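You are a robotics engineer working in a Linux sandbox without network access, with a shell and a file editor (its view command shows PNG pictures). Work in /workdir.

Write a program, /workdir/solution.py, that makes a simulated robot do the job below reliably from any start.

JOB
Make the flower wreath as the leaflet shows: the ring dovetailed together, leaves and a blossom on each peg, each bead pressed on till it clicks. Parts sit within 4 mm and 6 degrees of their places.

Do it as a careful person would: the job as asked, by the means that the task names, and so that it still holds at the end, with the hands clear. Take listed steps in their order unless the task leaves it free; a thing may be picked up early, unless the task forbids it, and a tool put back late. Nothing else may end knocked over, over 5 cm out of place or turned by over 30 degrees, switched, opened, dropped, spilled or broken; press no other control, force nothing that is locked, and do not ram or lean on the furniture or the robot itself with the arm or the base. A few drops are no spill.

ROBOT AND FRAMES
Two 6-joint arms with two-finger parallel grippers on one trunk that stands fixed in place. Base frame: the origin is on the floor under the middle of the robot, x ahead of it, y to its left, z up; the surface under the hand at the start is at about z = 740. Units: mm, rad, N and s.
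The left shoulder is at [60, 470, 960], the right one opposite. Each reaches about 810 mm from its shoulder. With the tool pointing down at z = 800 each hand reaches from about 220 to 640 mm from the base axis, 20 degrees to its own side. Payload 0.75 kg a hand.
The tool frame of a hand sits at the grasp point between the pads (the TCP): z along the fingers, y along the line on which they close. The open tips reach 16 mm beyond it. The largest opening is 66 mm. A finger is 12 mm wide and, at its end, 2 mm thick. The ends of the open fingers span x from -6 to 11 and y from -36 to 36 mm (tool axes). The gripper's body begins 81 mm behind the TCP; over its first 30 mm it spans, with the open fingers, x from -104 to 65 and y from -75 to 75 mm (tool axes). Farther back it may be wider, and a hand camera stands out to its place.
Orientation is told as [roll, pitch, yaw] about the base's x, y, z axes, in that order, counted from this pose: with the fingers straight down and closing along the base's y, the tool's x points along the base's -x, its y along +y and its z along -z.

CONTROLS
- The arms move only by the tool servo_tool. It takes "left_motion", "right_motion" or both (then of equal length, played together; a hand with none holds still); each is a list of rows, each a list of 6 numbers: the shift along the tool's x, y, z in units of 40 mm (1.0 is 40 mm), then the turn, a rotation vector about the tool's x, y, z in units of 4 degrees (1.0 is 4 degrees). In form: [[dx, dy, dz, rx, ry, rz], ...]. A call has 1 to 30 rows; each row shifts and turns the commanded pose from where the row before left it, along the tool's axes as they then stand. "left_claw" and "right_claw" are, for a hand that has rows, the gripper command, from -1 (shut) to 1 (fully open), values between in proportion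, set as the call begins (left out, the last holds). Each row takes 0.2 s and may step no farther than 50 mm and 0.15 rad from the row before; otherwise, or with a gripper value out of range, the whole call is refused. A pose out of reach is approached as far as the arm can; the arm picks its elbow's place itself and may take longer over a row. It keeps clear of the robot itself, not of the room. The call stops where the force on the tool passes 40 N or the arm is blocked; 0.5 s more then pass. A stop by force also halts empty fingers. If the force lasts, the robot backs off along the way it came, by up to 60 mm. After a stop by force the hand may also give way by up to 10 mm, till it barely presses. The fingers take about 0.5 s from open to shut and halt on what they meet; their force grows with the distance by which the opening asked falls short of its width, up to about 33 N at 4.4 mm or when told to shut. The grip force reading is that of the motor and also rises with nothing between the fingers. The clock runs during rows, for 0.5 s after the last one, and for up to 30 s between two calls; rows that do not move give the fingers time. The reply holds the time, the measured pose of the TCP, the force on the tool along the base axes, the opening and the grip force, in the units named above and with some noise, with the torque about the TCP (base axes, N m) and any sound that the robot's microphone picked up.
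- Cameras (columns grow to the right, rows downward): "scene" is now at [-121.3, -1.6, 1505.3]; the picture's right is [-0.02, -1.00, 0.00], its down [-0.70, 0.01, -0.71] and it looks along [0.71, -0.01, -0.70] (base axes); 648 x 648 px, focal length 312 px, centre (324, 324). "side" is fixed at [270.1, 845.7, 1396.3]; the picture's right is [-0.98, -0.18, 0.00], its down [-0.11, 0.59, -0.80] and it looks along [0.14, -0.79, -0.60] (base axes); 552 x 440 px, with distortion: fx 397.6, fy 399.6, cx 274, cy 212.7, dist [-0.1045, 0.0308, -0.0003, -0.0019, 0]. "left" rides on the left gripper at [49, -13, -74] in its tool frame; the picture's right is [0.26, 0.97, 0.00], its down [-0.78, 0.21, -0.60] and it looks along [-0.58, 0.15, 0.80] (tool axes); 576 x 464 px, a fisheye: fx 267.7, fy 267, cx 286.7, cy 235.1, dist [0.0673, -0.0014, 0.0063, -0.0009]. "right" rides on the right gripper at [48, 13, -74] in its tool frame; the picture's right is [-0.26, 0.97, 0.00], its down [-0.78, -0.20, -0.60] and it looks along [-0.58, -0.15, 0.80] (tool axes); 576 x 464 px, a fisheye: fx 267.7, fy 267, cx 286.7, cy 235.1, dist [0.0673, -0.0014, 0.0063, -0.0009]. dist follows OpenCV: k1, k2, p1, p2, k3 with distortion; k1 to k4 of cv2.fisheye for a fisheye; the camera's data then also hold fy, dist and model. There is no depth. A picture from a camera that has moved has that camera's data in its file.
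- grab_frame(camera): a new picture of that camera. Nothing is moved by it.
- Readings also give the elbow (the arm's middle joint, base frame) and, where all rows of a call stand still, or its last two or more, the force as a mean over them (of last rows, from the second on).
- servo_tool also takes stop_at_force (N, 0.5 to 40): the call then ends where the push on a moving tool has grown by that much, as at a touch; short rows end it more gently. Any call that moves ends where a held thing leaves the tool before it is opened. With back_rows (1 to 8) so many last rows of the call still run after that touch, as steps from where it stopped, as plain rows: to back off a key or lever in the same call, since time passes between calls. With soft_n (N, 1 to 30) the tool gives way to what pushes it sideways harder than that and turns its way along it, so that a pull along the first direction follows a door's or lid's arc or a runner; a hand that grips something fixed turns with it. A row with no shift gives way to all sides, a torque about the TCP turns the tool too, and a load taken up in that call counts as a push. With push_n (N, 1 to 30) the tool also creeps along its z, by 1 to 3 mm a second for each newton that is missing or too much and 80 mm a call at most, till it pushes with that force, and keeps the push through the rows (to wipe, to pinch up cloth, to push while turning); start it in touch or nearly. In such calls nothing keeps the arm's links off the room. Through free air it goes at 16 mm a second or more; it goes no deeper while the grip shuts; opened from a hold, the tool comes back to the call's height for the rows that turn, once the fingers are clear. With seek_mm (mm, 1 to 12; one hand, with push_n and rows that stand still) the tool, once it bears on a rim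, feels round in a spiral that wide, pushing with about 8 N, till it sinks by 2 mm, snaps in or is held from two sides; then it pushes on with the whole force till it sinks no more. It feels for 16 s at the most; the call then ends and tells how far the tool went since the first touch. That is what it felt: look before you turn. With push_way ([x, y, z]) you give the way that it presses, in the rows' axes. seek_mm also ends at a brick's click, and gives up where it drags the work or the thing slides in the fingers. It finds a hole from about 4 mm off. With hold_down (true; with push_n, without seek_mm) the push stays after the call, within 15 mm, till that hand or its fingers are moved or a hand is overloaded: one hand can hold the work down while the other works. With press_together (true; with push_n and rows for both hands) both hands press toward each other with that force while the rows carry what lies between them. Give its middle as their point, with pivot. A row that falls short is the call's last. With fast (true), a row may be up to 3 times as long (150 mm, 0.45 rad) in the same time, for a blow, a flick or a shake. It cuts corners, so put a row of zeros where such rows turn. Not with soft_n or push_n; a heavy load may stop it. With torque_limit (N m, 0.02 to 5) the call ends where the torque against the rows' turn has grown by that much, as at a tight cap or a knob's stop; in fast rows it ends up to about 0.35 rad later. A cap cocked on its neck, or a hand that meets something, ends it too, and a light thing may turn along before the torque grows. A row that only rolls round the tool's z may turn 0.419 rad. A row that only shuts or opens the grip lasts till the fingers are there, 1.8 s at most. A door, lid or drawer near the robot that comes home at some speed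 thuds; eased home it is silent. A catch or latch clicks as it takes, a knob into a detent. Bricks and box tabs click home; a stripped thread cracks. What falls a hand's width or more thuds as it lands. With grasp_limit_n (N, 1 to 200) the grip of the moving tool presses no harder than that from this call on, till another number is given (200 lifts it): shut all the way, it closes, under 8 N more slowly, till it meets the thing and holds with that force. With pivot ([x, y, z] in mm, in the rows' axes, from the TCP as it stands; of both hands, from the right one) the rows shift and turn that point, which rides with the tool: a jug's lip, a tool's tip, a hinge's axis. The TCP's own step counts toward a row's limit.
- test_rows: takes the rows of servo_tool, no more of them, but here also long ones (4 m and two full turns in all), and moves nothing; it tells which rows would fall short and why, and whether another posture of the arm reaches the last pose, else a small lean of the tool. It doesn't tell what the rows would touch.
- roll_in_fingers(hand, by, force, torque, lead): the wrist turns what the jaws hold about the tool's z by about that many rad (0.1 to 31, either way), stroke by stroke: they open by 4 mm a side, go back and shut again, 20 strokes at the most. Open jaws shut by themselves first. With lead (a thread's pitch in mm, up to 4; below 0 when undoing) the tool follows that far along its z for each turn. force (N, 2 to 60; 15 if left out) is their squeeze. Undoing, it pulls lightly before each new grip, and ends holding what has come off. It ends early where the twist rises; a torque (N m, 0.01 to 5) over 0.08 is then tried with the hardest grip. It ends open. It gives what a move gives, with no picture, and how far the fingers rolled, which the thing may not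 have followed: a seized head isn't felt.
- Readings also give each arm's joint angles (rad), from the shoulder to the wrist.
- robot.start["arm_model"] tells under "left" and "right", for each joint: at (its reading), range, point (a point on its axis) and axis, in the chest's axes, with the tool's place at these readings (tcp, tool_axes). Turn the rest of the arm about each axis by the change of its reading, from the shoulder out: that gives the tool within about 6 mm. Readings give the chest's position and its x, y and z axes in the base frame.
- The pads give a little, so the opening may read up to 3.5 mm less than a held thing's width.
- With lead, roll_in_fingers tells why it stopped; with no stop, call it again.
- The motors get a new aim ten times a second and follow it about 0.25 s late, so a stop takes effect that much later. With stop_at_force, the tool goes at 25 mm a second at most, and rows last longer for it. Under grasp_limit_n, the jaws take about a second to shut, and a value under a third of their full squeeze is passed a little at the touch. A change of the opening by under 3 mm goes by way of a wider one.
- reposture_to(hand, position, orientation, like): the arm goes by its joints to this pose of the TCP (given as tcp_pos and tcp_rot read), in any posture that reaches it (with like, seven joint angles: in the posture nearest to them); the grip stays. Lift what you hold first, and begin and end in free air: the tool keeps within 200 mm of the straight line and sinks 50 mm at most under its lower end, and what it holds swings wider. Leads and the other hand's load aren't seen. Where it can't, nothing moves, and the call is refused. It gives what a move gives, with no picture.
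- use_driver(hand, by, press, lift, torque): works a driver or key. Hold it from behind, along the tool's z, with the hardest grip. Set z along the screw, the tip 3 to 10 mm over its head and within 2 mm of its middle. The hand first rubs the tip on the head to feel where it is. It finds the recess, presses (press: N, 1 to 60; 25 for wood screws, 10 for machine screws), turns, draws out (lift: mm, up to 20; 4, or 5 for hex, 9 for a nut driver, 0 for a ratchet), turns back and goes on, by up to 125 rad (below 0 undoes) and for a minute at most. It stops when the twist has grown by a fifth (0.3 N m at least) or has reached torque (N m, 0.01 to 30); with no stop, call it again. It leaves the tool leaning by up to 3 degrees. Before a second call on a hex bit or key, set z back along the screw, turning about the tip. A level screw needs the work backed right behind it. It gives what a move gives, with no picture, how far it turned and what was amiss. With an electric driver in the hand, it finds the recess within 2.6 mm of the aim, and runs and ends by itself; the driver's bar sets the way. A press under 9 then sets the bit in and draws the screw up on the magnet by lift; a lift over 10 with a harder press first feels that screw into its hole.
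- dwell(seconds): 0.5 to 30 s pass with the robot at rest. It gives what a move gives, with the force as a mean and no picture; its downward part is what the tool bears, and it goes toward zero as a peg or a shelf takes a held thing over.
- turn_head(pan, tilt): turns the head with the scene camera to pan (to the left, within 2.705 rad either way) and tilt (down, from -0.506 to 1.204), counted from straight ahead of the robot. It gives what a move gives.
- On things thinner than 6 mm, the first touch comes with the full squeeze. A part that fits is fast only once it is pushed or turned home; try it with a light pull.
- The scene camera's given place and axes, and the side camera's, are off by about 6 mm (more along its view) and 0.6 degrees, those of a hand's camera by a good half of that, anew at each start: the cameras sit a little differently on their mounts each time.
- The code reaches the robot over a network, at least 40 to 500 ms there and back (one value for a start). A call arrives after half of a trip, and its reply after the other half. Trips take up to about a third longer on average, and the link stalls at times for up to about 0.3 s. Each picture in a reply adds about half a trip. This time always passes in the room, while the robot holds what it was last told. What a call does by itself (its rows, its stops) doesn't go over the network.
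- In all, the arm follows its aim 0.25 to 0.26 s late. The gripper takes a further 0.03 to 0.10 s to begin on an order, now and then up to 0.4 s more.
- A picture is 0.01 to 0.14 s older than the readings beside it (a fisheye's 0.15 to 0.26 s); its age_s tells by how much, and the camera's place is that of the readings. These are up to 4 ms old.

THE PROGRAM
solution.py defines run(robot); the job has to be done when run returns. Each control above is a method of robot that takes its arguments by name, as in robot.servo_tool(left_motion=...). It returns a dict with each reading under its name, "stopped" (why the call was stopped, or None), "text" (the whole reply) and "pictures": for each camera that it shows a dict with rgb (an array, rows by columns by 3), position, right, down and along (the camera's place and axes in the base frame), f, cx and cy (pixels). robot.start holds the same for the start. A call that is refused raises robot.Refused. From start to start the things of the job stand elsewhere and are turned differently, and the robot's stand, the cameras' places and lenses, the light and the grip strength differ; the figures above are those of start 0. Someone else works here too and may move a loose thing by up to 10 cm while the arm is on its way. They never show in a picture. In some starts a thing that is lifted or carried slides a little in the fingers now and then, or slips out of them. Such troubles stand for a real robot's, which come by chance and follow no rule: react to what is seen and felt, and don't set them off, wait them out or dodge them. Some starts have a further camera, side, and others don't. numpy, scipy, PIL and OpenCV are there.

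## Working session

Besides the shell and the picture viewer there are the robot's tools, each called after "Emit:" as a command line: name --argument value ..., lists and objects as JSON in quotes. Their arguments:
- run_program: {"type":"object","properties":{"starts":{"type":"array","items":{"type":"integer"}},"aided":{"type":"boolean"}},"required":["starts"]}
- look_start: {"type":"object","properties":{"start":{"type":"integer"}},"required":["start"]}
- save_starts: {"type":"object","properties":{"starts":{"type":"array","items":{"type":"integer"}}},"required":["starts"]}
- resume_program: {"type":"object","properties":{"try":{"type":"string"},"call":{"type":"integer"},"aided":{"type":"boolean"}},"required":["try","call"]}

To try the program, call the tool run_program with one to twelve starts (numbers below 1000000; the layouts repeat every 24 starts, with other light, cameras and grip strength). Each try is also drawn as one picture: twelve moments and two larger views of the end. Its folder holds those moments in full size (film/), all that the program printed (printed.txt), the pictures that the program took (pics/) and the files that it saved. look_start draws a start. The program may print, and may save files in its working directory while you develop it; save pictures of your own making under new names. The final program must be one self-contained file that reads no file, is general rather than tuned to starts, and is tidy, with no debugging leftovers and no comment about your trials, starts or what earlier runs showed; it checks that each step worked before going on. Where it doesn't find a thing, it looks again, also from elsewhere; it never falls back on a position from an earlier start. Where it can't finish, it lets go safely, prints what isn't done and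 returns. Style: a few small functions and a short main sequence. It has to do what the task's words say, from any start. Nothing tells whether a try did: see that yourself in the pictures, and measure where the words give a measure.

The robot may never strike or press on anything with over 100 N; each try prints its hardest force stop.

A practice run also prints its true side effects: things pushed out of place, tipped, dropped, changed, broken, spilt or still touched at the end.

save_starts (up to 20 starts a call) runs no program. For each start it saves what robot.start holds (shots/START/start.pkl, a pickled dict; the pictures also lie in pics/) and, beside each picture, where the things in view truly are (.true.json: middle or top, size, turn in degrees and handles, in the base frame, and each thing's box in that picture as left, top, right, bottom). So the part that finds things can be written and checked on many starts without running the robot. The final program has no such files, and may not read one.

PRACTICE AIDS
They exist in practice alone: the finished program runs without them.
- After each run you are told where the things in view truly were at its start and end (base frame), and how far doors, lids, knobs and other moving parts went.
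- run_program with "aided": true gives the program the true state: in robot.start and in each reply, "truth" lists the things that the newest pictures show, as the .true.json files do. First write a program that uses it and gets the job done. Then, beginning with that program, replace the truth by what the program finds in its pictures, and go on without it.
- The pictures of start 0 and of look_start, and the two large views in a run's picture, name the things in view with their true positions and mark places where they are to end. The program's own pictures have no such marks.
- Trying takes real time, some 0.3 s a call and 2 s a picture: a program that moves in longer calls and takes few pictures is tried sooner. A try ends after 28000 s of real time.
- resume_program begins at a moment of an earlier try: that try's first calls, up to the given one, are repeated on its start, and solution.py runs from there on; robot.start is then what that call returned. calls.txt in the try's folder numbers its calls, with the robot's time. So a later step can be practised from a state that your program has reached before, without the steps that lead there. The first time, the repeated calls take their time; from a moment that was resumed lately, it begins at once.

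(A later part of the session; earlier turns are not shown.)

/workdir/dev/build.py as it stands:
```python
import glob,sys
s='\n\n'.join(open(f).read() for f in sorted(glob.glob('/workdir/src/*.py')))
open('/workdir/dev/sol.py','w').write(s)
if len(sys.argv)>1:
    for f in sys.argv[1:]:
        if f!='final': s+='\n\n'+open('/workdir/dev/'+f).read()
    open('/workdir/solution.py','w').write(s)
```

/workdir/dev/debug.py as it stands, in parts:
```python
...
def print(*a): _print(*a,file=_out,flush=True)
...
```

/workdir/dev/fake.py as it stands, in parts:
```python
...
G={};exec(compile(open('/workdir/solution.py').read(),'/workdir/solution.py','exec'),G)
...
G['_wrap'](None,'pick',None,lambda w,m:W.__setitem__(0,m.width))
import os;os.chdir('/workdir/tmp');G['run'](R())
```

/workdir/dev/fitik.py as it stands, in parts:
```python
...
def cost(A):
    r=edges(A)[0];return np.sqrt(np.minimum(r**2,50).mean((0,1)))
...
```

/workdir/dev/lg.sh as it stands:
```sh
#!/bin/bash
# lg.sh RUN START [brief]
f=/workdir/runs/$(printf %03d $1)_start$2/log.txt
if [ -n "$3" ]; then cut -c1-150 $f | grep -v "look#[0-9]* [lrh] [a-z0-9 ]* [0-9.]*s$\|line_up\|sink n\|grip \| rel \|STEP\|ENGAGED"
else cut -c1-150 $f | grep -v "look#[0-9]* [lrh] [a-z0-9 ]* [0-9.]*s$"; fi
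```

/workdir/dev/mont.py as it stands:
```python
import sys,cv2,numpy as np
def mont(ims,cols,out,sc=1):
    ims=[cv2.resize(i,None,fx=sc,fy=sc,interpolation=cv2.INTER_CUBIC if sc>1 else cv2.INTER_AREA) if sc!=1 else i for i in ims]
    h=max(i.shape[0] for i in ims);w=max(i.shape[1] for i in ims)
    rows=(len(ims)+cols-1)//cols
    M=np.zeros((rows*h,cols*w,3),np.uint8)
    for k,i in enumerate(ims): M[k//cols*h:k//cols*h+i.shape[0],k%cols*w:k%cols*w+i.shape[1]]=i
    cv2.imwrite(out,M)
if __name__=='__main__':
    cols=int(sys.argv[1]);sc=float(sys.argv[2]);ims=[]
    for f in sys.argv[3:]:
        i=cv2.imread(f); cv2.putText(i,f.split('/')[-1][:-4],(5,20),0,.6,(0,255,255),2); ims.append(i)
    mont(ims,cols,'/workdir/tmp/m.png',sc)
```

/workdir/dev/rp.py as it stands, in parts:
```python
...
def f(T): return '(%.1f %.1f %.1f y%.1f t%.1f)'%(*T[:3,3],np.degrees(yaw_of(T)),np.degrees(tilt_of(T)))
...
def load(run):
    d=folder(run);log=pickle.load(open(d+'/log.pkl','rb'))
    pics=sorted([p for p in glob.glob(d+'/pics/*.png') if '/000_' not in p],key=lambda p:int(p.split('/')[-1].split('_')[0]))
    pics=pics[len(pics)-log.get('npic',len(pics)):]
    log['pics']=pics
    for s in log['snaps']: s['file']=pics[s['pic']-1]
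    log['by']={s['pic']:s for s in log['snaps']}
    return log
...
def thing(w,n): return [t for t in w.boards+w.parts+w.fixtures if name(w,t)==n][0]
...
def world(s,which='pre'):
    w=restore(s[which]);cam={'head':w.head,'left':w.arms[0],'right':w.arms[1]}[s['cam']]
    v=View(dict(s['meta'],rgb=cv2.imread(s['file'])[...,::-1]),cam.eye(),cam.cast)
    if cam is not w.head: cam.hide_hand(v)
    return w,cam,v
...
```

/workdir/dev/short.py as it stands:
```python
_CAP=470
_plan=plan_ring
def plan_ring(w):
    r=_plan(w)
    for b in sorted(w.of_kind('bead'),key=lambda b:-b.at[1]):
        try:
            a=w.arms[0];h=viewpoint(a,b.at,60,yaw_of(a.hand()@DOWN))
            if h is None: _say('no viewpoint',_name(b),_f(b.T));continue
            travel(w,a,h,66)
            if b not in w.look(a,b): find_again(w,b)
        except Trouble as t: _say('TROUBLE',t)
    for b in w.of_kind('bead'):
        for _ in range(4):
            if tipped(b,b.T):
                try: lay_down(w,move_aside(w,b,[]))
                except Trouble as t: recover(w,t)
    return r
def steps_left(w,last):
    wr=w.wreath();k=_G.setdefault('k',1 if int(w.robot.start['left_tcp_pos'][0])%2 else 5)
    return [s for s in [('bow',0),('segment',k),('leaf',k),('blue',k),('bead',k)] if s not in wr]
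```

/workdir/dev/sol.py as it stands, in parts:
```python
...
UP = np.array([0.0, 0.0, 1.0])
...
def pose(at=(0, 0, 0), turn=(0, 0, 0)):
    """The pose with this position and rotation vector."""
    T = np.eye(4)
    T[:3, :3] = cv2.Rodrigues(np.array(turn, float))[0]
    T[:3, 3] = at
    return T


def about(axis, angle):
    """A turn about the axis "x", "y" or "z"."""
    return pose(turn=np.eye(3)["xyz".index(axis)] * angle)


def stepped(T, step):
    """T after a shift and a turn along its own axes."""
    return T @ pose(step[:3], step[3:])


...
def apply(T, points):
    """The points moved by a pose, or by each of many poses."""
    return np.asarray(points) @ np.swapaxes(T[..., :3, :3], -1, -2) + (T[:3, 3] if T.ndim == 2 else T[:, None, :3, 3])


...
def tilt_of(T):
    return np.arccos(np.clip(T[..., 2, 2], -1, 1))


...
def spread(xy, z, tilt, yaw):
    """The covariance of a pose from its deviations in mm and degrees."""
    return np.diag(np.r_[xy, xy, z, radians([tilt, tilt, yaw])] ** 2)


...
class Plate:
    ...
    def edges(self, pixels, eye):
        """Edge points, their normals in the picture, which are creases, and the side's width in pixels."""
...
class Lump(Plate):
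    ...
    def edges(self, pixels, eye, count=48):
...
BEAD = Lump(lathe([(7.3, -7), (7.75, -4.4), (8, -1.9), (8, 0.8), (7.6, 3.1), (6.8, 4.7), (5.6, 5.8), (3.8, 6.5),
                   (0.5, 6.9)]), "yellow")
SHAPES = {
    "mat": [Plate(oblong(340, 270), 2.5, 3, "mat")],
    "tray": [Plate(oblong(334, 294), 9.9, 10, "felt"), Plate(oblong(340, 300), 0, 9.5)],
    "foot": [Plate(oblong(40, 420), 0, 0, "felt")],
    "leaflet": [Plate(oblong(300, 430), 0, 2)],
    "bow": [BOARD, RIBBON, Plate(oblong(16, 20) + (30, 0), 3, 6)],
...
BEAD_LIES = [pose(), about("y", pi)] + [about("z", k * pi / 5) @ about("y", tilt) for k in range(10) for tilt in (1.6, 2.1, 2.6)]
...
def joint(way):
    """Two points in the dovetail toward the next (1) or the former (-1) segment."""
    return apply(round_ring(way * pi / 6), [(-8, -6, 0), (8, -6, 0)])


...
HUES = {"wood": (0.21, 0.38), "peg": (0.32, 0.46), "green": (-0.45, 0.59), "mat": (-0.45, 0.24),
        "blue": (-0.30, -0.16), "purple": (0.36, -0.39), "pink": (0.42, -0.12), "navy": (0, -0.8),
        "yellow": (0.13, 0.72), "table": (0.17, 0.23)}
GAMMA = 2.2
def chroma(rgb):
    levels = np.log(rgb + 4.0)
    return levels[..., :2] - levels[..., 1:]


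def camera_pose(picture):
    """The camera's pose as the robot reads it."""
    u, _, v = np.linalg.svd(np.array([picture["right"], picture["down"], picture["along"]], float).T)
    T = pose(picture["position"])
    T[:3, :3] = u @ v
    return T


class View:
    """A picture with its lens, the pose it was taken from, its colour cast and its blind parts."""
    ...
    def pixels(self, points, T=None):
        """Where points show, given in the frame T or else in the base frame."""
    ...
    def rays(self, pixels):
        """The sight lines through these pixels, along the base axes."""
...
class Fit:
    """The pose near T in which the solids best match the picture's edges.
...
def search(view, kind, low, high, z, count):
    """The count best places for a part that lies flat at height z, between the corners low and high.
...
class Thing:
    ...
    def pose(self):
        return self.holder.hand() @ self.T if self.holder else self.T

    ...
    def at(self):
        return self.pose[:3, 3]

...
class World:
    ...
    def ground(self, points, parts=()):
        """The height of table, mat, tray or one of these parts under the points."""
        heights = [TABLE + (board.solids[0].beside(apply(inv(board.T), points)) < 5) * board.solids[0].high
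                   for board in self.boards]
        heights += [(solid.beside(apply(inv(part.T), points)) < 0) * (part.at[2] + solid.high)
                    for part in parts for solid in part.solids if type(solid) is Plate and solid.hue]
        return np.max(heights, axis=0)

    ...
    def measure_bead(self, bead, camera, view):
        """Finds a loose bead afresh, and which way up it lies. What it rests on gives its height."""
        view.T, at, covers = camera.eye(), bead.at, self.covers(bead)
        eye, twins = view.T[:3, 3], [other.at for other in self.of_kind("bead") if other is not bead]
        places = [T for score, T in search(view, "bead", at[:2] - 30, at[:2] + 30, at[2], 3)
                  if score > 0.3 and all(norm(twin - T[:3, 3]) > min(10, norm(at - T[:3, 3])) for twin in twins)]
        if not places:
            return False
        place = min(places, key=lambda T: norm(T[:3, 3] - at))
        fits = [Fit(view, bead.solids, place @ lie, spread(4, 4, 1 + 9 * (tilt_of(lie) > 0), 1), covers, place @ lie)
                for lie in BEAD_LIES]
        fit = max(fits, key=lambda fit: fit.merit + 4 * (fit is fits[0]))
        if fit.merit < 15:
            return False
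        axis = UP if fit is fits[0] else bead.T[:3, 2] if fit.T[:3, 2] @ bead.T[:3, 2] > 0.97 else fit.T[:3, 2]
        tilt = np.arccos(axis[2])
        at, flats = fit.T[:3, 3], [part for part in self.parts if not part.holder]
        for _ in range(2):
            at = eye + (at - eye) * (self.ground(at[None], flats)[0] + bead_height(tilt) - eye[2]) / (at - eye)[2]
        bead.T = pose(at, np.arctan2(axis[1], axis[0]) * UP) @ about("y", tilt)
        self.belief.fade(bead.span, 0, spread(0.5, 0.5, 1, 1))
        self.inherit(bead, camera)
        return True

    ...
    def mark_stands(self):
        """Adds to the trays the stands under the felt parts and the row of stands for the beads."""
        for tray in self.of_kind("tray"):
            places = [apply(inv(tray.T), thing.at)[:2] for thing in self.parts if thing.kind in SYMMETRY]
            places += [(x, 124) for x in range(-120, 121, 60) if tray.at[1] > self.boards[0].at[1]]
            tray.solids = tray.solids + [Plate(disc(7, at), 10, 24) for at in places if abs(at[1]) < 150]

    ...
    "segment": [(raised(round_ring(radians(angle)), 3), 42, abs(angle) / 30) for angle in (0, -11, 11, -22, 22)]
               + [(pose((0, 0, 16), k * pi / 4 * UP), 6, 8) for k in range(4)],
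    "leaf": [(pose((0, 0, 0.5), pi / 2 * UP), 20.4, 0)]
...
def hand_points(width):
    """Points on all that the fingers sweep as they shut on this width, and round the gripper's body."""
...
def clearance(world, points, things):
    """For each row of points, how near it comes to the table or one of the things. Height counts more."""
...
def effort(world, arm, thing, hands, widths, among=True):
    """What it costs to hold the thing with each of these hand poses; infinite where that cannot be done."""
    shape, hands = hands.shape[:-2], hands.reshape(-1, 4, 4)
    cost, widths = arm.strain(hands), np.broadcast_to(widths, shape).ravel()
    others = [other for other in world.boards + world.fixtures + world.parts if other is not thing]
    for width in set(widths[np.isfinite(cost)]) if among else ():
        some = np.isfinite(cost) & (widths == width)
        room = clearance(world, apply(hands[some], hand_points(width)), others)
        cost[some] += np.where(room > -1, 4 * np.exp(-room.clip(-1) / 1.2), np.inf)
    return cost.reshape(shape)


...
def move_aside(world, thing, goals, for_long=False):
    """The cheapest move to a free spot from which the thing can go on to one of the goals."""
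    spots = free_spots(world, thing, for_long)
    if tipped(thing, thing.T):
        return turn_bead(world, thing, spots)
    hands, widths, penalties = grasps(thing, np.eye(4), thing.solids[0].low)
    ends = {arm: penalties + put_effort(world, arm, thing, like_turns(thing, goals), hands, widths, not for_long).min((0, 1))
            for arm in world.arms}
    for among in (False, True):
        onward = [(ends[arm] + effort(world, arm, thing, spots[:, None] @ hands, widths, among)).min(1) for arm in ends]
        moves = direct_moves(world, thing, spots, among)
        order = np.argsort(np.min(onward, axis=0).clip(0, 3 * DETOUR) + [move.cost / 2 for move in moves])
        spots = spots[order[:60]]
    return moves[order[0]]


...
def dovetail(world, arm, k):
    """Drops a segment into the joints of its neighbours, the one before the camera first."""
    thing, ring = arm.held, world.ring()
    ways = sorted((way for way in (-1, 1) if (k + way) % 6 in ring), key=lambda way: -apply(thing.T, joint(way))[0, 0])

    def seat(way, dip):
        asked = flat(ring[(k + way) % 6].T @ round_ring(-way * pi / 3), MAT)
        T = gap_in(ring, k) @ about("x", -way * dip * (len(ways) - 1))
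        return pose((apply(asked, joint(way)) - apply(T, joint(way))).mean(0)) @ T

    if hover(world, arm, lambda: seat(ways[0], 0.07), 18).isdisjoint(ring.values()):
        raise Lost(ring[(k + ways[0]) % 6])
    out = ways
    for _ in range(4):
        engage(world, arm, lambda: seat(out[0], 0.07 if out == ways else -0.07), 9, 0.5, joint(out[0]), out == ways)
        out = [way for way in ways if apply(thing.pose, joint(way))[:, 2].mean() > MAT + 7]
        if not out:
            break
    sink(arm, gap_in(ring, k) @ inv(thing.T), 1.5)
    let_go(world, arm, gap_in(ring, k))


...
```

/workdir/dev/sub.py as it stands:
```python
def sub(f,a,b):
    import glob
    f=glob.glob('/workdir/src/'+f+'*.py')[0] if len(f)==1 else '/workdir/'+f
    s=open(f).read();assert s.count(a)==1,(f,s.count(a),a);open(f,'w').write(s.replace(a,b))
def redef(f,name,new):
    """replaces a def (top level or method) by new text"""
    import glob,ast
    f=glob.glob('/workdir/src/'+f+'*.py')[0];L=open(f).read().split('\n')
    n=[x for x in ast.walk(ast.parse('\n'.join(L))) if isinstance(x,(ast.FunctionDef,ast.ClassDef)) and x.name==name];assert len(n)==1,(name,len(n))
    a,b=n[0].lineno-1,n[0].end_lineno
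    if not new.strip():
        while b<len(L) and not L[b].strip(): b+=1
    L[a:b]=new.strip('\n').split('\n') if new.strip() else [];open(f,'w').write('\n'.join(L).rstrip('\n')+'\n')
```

```bash
cd /workdir && cat > dev/e1.py <<'E'
from sub import *
sub('f','k * pi / 4 * UP), 6, 8)','k * pi / 4 * UP), 6, 20)')
sub('g','joint(out[0]), out == ways)','joint(out[0]), free=out == ways)')
sub('dev/fake.py',"import os;","""def _fix(r,w):
    for t in w.parts:
        if t.kind not in G['SYMMETRY']: t.T[2,3]=w.ground(t.at[None])[0]-t.solids[0].low
G['_wrap'](G['World'],'survey',_fix)
import os;""")
E
python3 dev/e1.py; python3 dev/build.py debug.py && time python3 dev/fake.py 3 && grep "PICK\|TROUB\|END\|Error\|File" log.txt | sed 's/PICK call [0-9]* //; s/ t0.0//g; s/\.0//g' | cut -c1-150 | tail -45; for s in 0 1 2 5 6; do python3 dev/fake.py $s; echo $s $(grep -c PICK log.txt) $(grep PICK log.txt | awk '$8>5{print $5,$8}') $(grep "TROUB\|END\|Error" log.txt| cut -c1-60); done
```

```text
  59 se1 left cost 2.5 w42 (572.5 27 743 y0) lean 30 at [-6.9 35.6  4.2] to (502 370 750 y150)
  99 bo0 left cost 4 w42 (457 -39 743 y90) lean 37 at [ -2.1 -19.8   4.5] to (534.3 59.5 743 y30)
 137 se2 left cost 1.7 w42 (437.5 178.5 750 y-52.5) lean 11 at [ -1.7 -18.1   3.5] to (452 107 743 y90)
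 169 se3 left cost 21.1 w6 (634 489 740 y90) lean 21 at [ 0.   0.  16.9] to (348 -26 743 y30)
 210 se3 right cost 2.8 w42 (348.1 -26.2 743 y30) lean 30 at [0.  0.  4.2] to (534.3 -35.5 743 y-30)
 250 se4 left cost 2 w42 (601 181.5 750 y67.5) lean 21 at [-1.7 18.1  3.9] to (348 -48 743 y60)
 289 se4 right cost 1.7 w42 (348 -47.9 743 y60) lean 11 at [-1.7 18.1  3.5] to (452 -82.9 743 y-90)
 335 se0 left cost 2.7 w42 (410.5 289.5 750 y90) lean 21 at [-6.9 35.6  3.9] to (369.3 -35.3 743 y-150)
 384 se1 left cost 1 w42 (502.1 370 750 y150) lean 11 at [0.  0.  3.5] to (369.6 59.5 743 y150)
 415 le3 left cost 1.1 w20 (403 370.5 760 y0) lean 11 at [-0.8  0.   1. ] to (452.1 106.9 752 y-180)
 452 le2 right cost 2.4 w44 (508 -229.5 760 y90) lean -11 at [-26.2   0.    1. ] to (369.1 59.9 752 y60)
 492 le1 right cost 0.9 w20 (428.5 -229.5 760 y90) lean 11 at [-0.8  0.   1. ] to (369 -35 752 y-60)
 523 le0 right cost 1.2 w20 (347.5 -231 760 y90) lean 11 at [-0.8  0.   1. ] to (451.8 -83.7 752 y-180)
 555 le4 right cost 2.7 w44 (589 -228 760 y90) lean 21 at [-25.6  -0.    1.4] to (534.8 -35.8 752 y60.1)
 597 bl0 right cost 7.5 w50 (364 -345 760 y45) lean 37 at [-1.5  3.1  1.2] to (451.7 107.1 756 y-126)
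 635 pu1 right cost 2.3 w50 (574 -343.5 760 y45) lean 21 at [ 2.1 -1.9  0.6] to (369.1 59.9 756 y6)
 691 pi0 right cost 0.6 w50 (469 -343.5 760 y67.5) lean 11 at [-2.5 -0.9  0.2] to (369 -35 756 y-6)
 726 pu0 right cost 0.8 w50 (419.5 -424.5 760 y22.5) lean 21 at [-0.6  2.8  0.6] to (451.4 -84.2 756 y-161.9)
 760 bl1 right cost 2.2 w50 (520 -423 760 y22.5) lean 30 at [2.5 2.  0.9] to (534.8 -36 756 y-29.9)
 796 be3 left cost 2.2 w16 (676 280.5 747 y-0) lean 21 at [ 0.   0.  -1.6] to (451.7 107.1 769 y-90)
 845 be4 left cost 1.4 w16 (482.5 444 757 y0) lean 11 at [ 0.  0. -2.] to (369.3 60.1 769 y90)
 875 be0 left cost 1.1 w16 (452.5 504 747 y0) lean 21 at [ 0.   0.  -1.6] to (369.2 -34.5 769 y60)
 907 be1 left cost 3.6 w16 (383.5 477 747 y0) lean 37 at [ 0.  0. -1.] to (451.3 -84.4 769 y60.1)
 951 be2 left cost 3.8 w16 (329.5 492 747 y0) lean 37 at [ 0.  0. -1.] to (534.8 -35.6 769 y150.1)
1007 END calls 644 pics 160 cpu 13
0 4 216 END calls 125 pics 31 cpu 10
1 24 se2 5.9 se4 5.6 931 END calls 623 pics 160 cpu 13
2 25 se3 20.4 se3 6.3 1001 END calls 659 pics 164 cpu 15
5 25 se1 20.4 1055 END calls 671 pics 164 cpu 15
6 23 se2 5.2 922 END calls 613 pics 156 cpu 12
real	0m11.773s
user	0m12.256s
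sys	0m0.456s
```

```bash
cd /workdir && python3 dev/fake.py 0; grep -v "look#\|line_up\|sink\|grip" log.txt | cut -c1-160 | tail -22
```

```text
 180 STEP segment 1
 180 PICK call 100 se2 left cost 4.3 w42 (347.9 171.7 750.0 y120.0 t0.0) lean 30 at [0.  0.  4.2] to (487.1 -1.9 743.0 y60.0 t0.0)
 211    rel [-0.0 -0.0 5.5|-0.0 0.0 0.0] j3 1.19
 211  ENGAGED
 216  level se2 0.0 t0.0
 216 PUT se2 (487.1 -1.9 743.0 y60.0 t0.0) 0[0.0 -0.0 0.0|-0.0 -0.0 0.0]
 216 STEP segment 2
t
    room = clearance(world, apply(hands[some], hand_points(width)), others)
  File "/workdir/solution.py", line 1062, in clearance
    distance = np.maximum(solid.beside(local), 3 * (local[..., 2] - solid.high))
                          ~~~~~~~~~~~~^^^^^^^
  File "/workdir/solution.py", line 128, in beside
    return np.minimum(sample(self.field, (points[..., :2] - self.origin) / self.cell, 12), 12)
                      ~~~~~~^^^^^^^^^^^^^^^^^^^^^^^^^^^^^^^^^^^^^^^^^^^^^^^^^^^^^^^^^^^^^
  File "/workdir/solution.py", line 98, in sample
    values = cv2.remap(image, grid if grid.ndim == 3 else grid[None], None, cv2.INTER_LINEAR,
                       borderValue=outside)
cv2.error: OpenCV(4.12.0) /io/opencv/modules/imgproc/src/imgwarp.cpp:1713: error: (-215:Assertion failed) dst.cols < SHRT_MAX && dst.rows < SHRT_MAX && src.cols


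 216 END calls 125 pics 31 cpu 10
```

```bash
cd /workdir && cat > dev/e1.py <<'E'
from sub import *
sub('f','''        some = np.isfinite(cost) & (widths == width)
        room = clearance(world, apply(hands[some], hand_points(width)), others)
        cost[some] += np.where(room > -1, 4 * np.exp(-room.clip(-1) / 1.2), np.inf)
''','''        alike = np.flatnonzero(np.isfinite(cost) & (widths == width))
        for some in np.array_split(alike, 1 + len(alike) // 1000):
            room = clearance(world, apply(hands[some], hand_points(width)), others)
            cost[some] += np.where(room > -1, 4 * np.exp(-room.clip(-1) / 1.2), np.inf)
''')
sub('f','order[:60]','order[:24]')
E
python3 dev/e1.py; python3 dev/build.py debug.py; python3 dev/fake.py 0;  grep "PICK\|TROUB\|END\|Error\|File" log.txt | sed 's/PICK call [0-9]* //; s/ t0.0//g; s/\.0//g' | awk '{print $1,$2,$3,$5,$6,$7,$8}' | tr '\n' ';'
cat > dev/b.py <<'E'
from rp import *
import sol
log=load('16_0')
w,c,v=world(log['by'][13],'pre');w.middle=np.array([440,-84.]);w.mark_stands()
b=thing(w,'be3')
for t in (1.6,2.0,2.48,3.14):
  b.T=pose((580,390,758),-2*UP)@about('y',t);t0=time.time();m=move_aside(w,b,[]);print(m.cost,m.arm.side,f(m.goal),f(b.T@m.grasp),f(m.goal@m.grasp),time.time()-t0)
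for n,nm in ((41,'be0'),(42,'be0'),(59,'be0'),(24,'be1'),(28,'be1'),(10,'be3'),(10,'be4'),(11,'be2')):
    w,c,v=world(log['by'][n],'pre');b=thing(w,nm);t0=time.time();print(n,nm,w.measure_bead(b,c,v),f(b.T),'%.1f'%(time.time()-t0))
for s in (0,24,48):
    P=[e for e in pickle.load(open(f'runs/006_start{s}/log.pkl','rb')) if e['kind']=='pic']
    for k in (37,38,39,40,41,42,51,52,53):
        p=P[k]['pic'];v=View(p,camera_pose(p),np.zeros(2));m=np.uint8(chroma(cv2.blur(v.rgb,(3,3)))[...,1]>.8)&np.uint8(chroma(v.rgb)[...,0]>-.1)&np.uint8(v.rgb[...,0]>40)
        n,_,st,cc=cv2.connectedComponentsWithStats(m);r=v.rays(cc[st[1:,4].argmax()+1]);e=v.T[:3,3];at=e+r*(749-e[2])/r[2]
        v.cast=np.median(chroma(v.rgb[100:250,200:400]),(0,1))-HUES['table' if k<50 else 'mat']
        sc,place=search(v,'bead',at[:2]-30,at[:2]+30,749,1)[0]
        fits=[Fit(v,SHAPES['bead'],place@lie,spread(4,4,1+9*(tilt_of(lie)>0),1),(),place@lie) for lie in BEAD_LIES];ft=max(fits[1:],key=lambda x:x.merit)
        print(s,k,'%.2f up %.0f best %.0f'%(sc,fits[0].merit,ft.merit),'tilt %.0f az %.0f'%(np.degrees(tilt_of(ft.T)),np.degrees(np.arctan2(ft.T[1,2],ft.T[0,2]))),end=' | ' if k not in(39,42,53) else '\n')
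E
python3 dev/b.py
```

```text
72 se2 left 3.7 w42 (479.5 -112.5;103 bo0 right 2.4 w42 (605.5 -138;139 be0 right 1.1 w16 (437.5 13.5;180 se2 left 4.3 w42 (347.9 171.7;216 be1 right 0.7 w16 (355 9;257 se4 left 3.2 w42 (383.5 402;291 se0 right 2.4 w42 (332.5 -124.5;331 se1 right 3.4 w42 (389.5 106.5;362 se3 left 2.5 w42 (544 271.5;408 le1 left 2.3 w44 (400 258;448 le0 right 1.7 w20 (382 -313.5;490 le2 right 0.9 w20 (461.5 -313.5;523 le4 right 1.8 w20 (622 -315;560 le3 right 1.1 w20 (541 -313.5;589 bl0 right 3 w50 (395.5 -429;617 pu1 right 1.2 w50 (607 -430.5;649 pi0 right 0.5 w50 (500.5 -427.5;682 pu0 right 0.5 w50 (451 -508.5;709 bl1 right 0.8 w50 (551.5 -510;740 be3 left 3.3 w16 (700 267;794 be2 left 1.1 w16 (577 387;834 be4 left 2 w16 (638.5 405;868 be1 right 0.5 w16 (436.8 -377.9;906 be0 right 0.6 w16 (545.8 -400;948 END calls pics 160 cpu 13;1.3562032568933695 left (370.0 172.0 757.7 y30.0 t5.7) (580.0 390.0 756.8 y65.4 t150.0) (371.1 172.6 757.6 y-150.0 t124.1) 0.5699348449707031
1.3552299060382764 left (370.0 172.0 759.6 y30.0 t28.6) (580.0 390.0 756.8 y65.4 t150.0) (371.1 172.6 759.6 y-150.0 t124.1) 0.6371340751647949
0.48587478632077075 left (436.0 194.0 758.0 y-120.0 t90.0) (580.0 390.0 756.0 y65.4 t169.0) (435.2 192.6 756.8 y60.0 t138.9) 0.45928955078125
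1.5487093401264946 left (502.0 106.0 758.0 y-90.0 t90.0) (580.0 390.0 757.0 y65.4 t143.0) (502.0 105.0 758.0 y90.0 t127.1) 0.25231409072875977
41 be0 True (361.3 12.0 750.0 y0.0 t0.0) 0.1
42 be0 True (364.5 13.0 750.0 y0.0 t0.0) 0.1
59 be0 True (364.0 13.0 750.0 y0.0 t0.0) 0.2
24 be1 True (442.3 19.8 750.0 y0.0 t0.0) 0.1
28 be1 True (346.2 -204.0 750.0 y0.0 t0.0) 0.1
10 be3 True (572.1 386.4 748.2 y68.6 t132.6) 0.1
10 be4 True (634.6 404.0 748.1 y-32.5 t102.6) 0.1
11 be2 True (700.8 268.6 749.2 y41.8 t71.0) 0.1
0 37 0.88 up 26 best 66 tilt 142 az -113 | 0 38 0.89 up 26 best 51 tilt 141 az -113 | 0 39 0.91 up 13 best 60 tilt 143 az -111
0 40 0.92 up 15 best 64 tilt 144 az -113 | 0 41 0.73 up 14 best 34 tilt 137 az -96 | 0 42 0.70 up 5 best 27 tilt 147 az -107
0 51 0.90 up 46 best 34 tilt 165 az -4 | 0 52 0.68 up 2 best 30 tilt 167 az 41 | 0 53 0.69 up 15 best 40 tilt 118 az 141
24 37 0.83 up 29 best 60 tilt 142 az -112 | 24 38 0.79 up 12 best 44 tilt 145 az -108 | 24 39 0.83 up 19 best 58 tilt 143 az -111
24 40 0.85 up 27 best 60 tilt 141 az -110 | 24 41 0.71 up 14 best 22 tilt 129 az -92 | 24 42 0.70 up 11 best 26 tilt 134 az -117
24 51 0.81 up 44 best 34 tilt 167 az -15 | 24 52 0.67 up 3 best 20 tilt 169 az 30 | 24 53 0.71 up 5 best 27 tilt 122 az 142
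48 37 0.83 up 23 best 64 tilt 141 az -113 | 48 38 0.80 up 23 best 49 tilt 141 az -114 | 48 39 0.85 up 15 best 57 tilt 144 az -110
48 40 0.86 up 20 best 60 tilt 143 az -111 | 48 41 0.70 up 5 best 35 tilt 145 az -109 | 48 42 0.67 up 5 best 33 tilt 138 az -117
48 51 0.86 up 46 best 34 tilt 171 az -72 | 48 52 0.64 up 2 best 15 tilt 165 az 51 | 48 53 0.72 up 4 best 33 tilt 127 az 150
```

```bash
cd /workdir && cat > dev/b.py <<'E'
from rp import *
from mont import mont
ims=[]
for s in (0,24,48):
    P=[e for e in pickle.load(open(f'runs/006_start{s}/log.pkl','rb')) if e['kind']=='pic']
    for k in (42,52,53):
        p=P[k]['pic'];v=View(p,camera_pose(p),np.zeros(2));m=np.uint8(chroma(cv2.blur(v.rgb,(3,3)))[...,1]>.8)&np.uint8(chroma(v.rgb)[...,0]>-.1)&np.uint8(v.rgb[...,0]>40)
        n,_,st,cc=cv2.connectedComponentsWithStats(m);r=v.rays(cc[st[1:,4].argmax()+1]);e=v.T[:3,3];at=e+r*(749-e[2])/r[2]
        v.cast=np.median(chroma(v.rgb[100:250,200:400]),(0,1))-HUES['table' if k<50 else 'mat']
        sc,place=search(v,'bead',at[:2]-30,at[:2]+30,749,1)[0]
        fits=[Fit(v,SHAPES['bead'],place@lie,spread(4,4,1+9*(tilt_of(lie)>0),1),(),place@lie) for lie in BEAD_LIES];ft=max(fits[1:],key=lambda x:x.merit)
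        c=v.pixels(place[:3,3][None])[0].astype(int)-40;im=cv2.resize(np.uint8(v.rgb[c[1]:c[1]+80,c[0]:c[0]+80,::-1]),None,fx=3,fy=3,interpolation=cv2.INTER_CUBIC)
        for T,col in ((place,(255,255,0)),(fits[0].T,(0,0,255)),(ft.T,(255,0,255))):
            for q in v.pixels(BEAD.edges(lambda p:v.pixels(p,T),None)[0],T): cv2.circle(im,tuple(((q-c)*3+1).astype(int).tolist()),0,col,1)
        ims.append(im)
        if k==52: print(v.cast,[v.rgb[c[1]+y,c[0]+40].astype(int).tolist() for y in range(4,36,3)])
mont(ims,5,'/workdir/tmp/m.png')
E
rm tmp/m.png; python3 dev/b.py
```

```text
[ 0.01 -0.  ] [[33, 58, 44], [34, 60, 45], [40, 65, 51], [36, 60, 46], [29, 50, 38], [24, 41, 31], [29, 34, 18], [35, 30, 6], [40, 33, 5], [48, 40, 6], [60, 50, 8]]
[-0.   -0.01] [[41, 70, 54], [53, 81, 65], [41, 67, 52], [36, 59, 46], [28, 48, 36], [22, 34, 26], [32, 33, 14], [37, 32, 5], [50, 44, 9], [63, 53, 12], [73, 61, 12]]
[0.06 0.08] [[27, 46, 32], [23, 39, 26], [18, 31, 20], [11, 20, 12], [18, 21, 7], [36, 29, 3], [42, 32, 3], [51, 40, 6], [63, 50, 7], [79, 62, 9], [92, 72, 11]]
```

View /workdir/tmp/m.png

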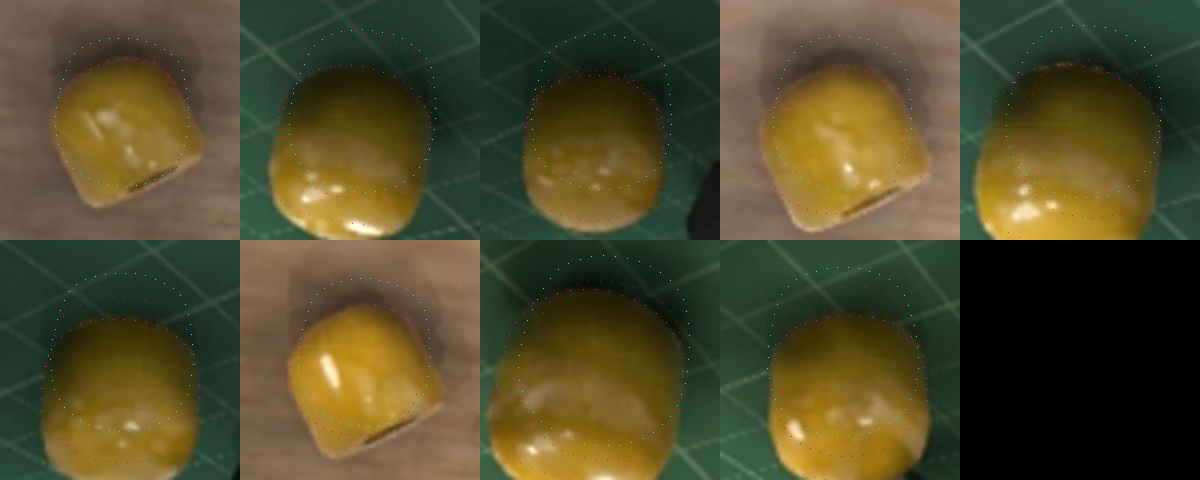

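```bash
cd /workdir && cat > dev/e1.py <<'E'
from sub import *
sub('e','''        fits = [Fit(view, bead.solids, place @ lie''','''        place = stepped(place, Fit(view, [BEAD], place, spread(6, 6, 0.1, 0.1), covers).step)
        fits = [Fit(view, bead.solids, place @ lie''')
E
python3 dev/e1.py; python3 dev/build.py debug.py short.py; python3 dev/fake.py 1;  grep "PICK\|TROUB\|END\|Error\|File" log.txt | cut -c1-60
```

```text
 100 PICK call 46 se0 left cost 1.8 w42 (577.0 85.5 743.0 y7
 136 PICK call 67 se2 left cost 0.5 w42 (487.0 178.5 743.0 y
 165 PICK call 87 bo0 left cost 2.0 w42 (467.5 34.5 743.0 y1
 189 PICK call 107 se1 left cost 2.0 w42 (353.5 193.5 743.0 
 223 PICK call 130 le1 left cost 1.2 w20 (397.0 409.5 760.0 
 266 PICK call 157 bl0 right cost 1.2 w50 (361.0 -285.0 760.
 308 PICK call 181 bl0 left cost 1.0 w50 (348.0 -4.0 743.0 y
 360 PICK call 210 be3 left cost 0.9 w16 (553.0 165.0 750.0 
 402 END calls 238 pics 60 cpu 9
```

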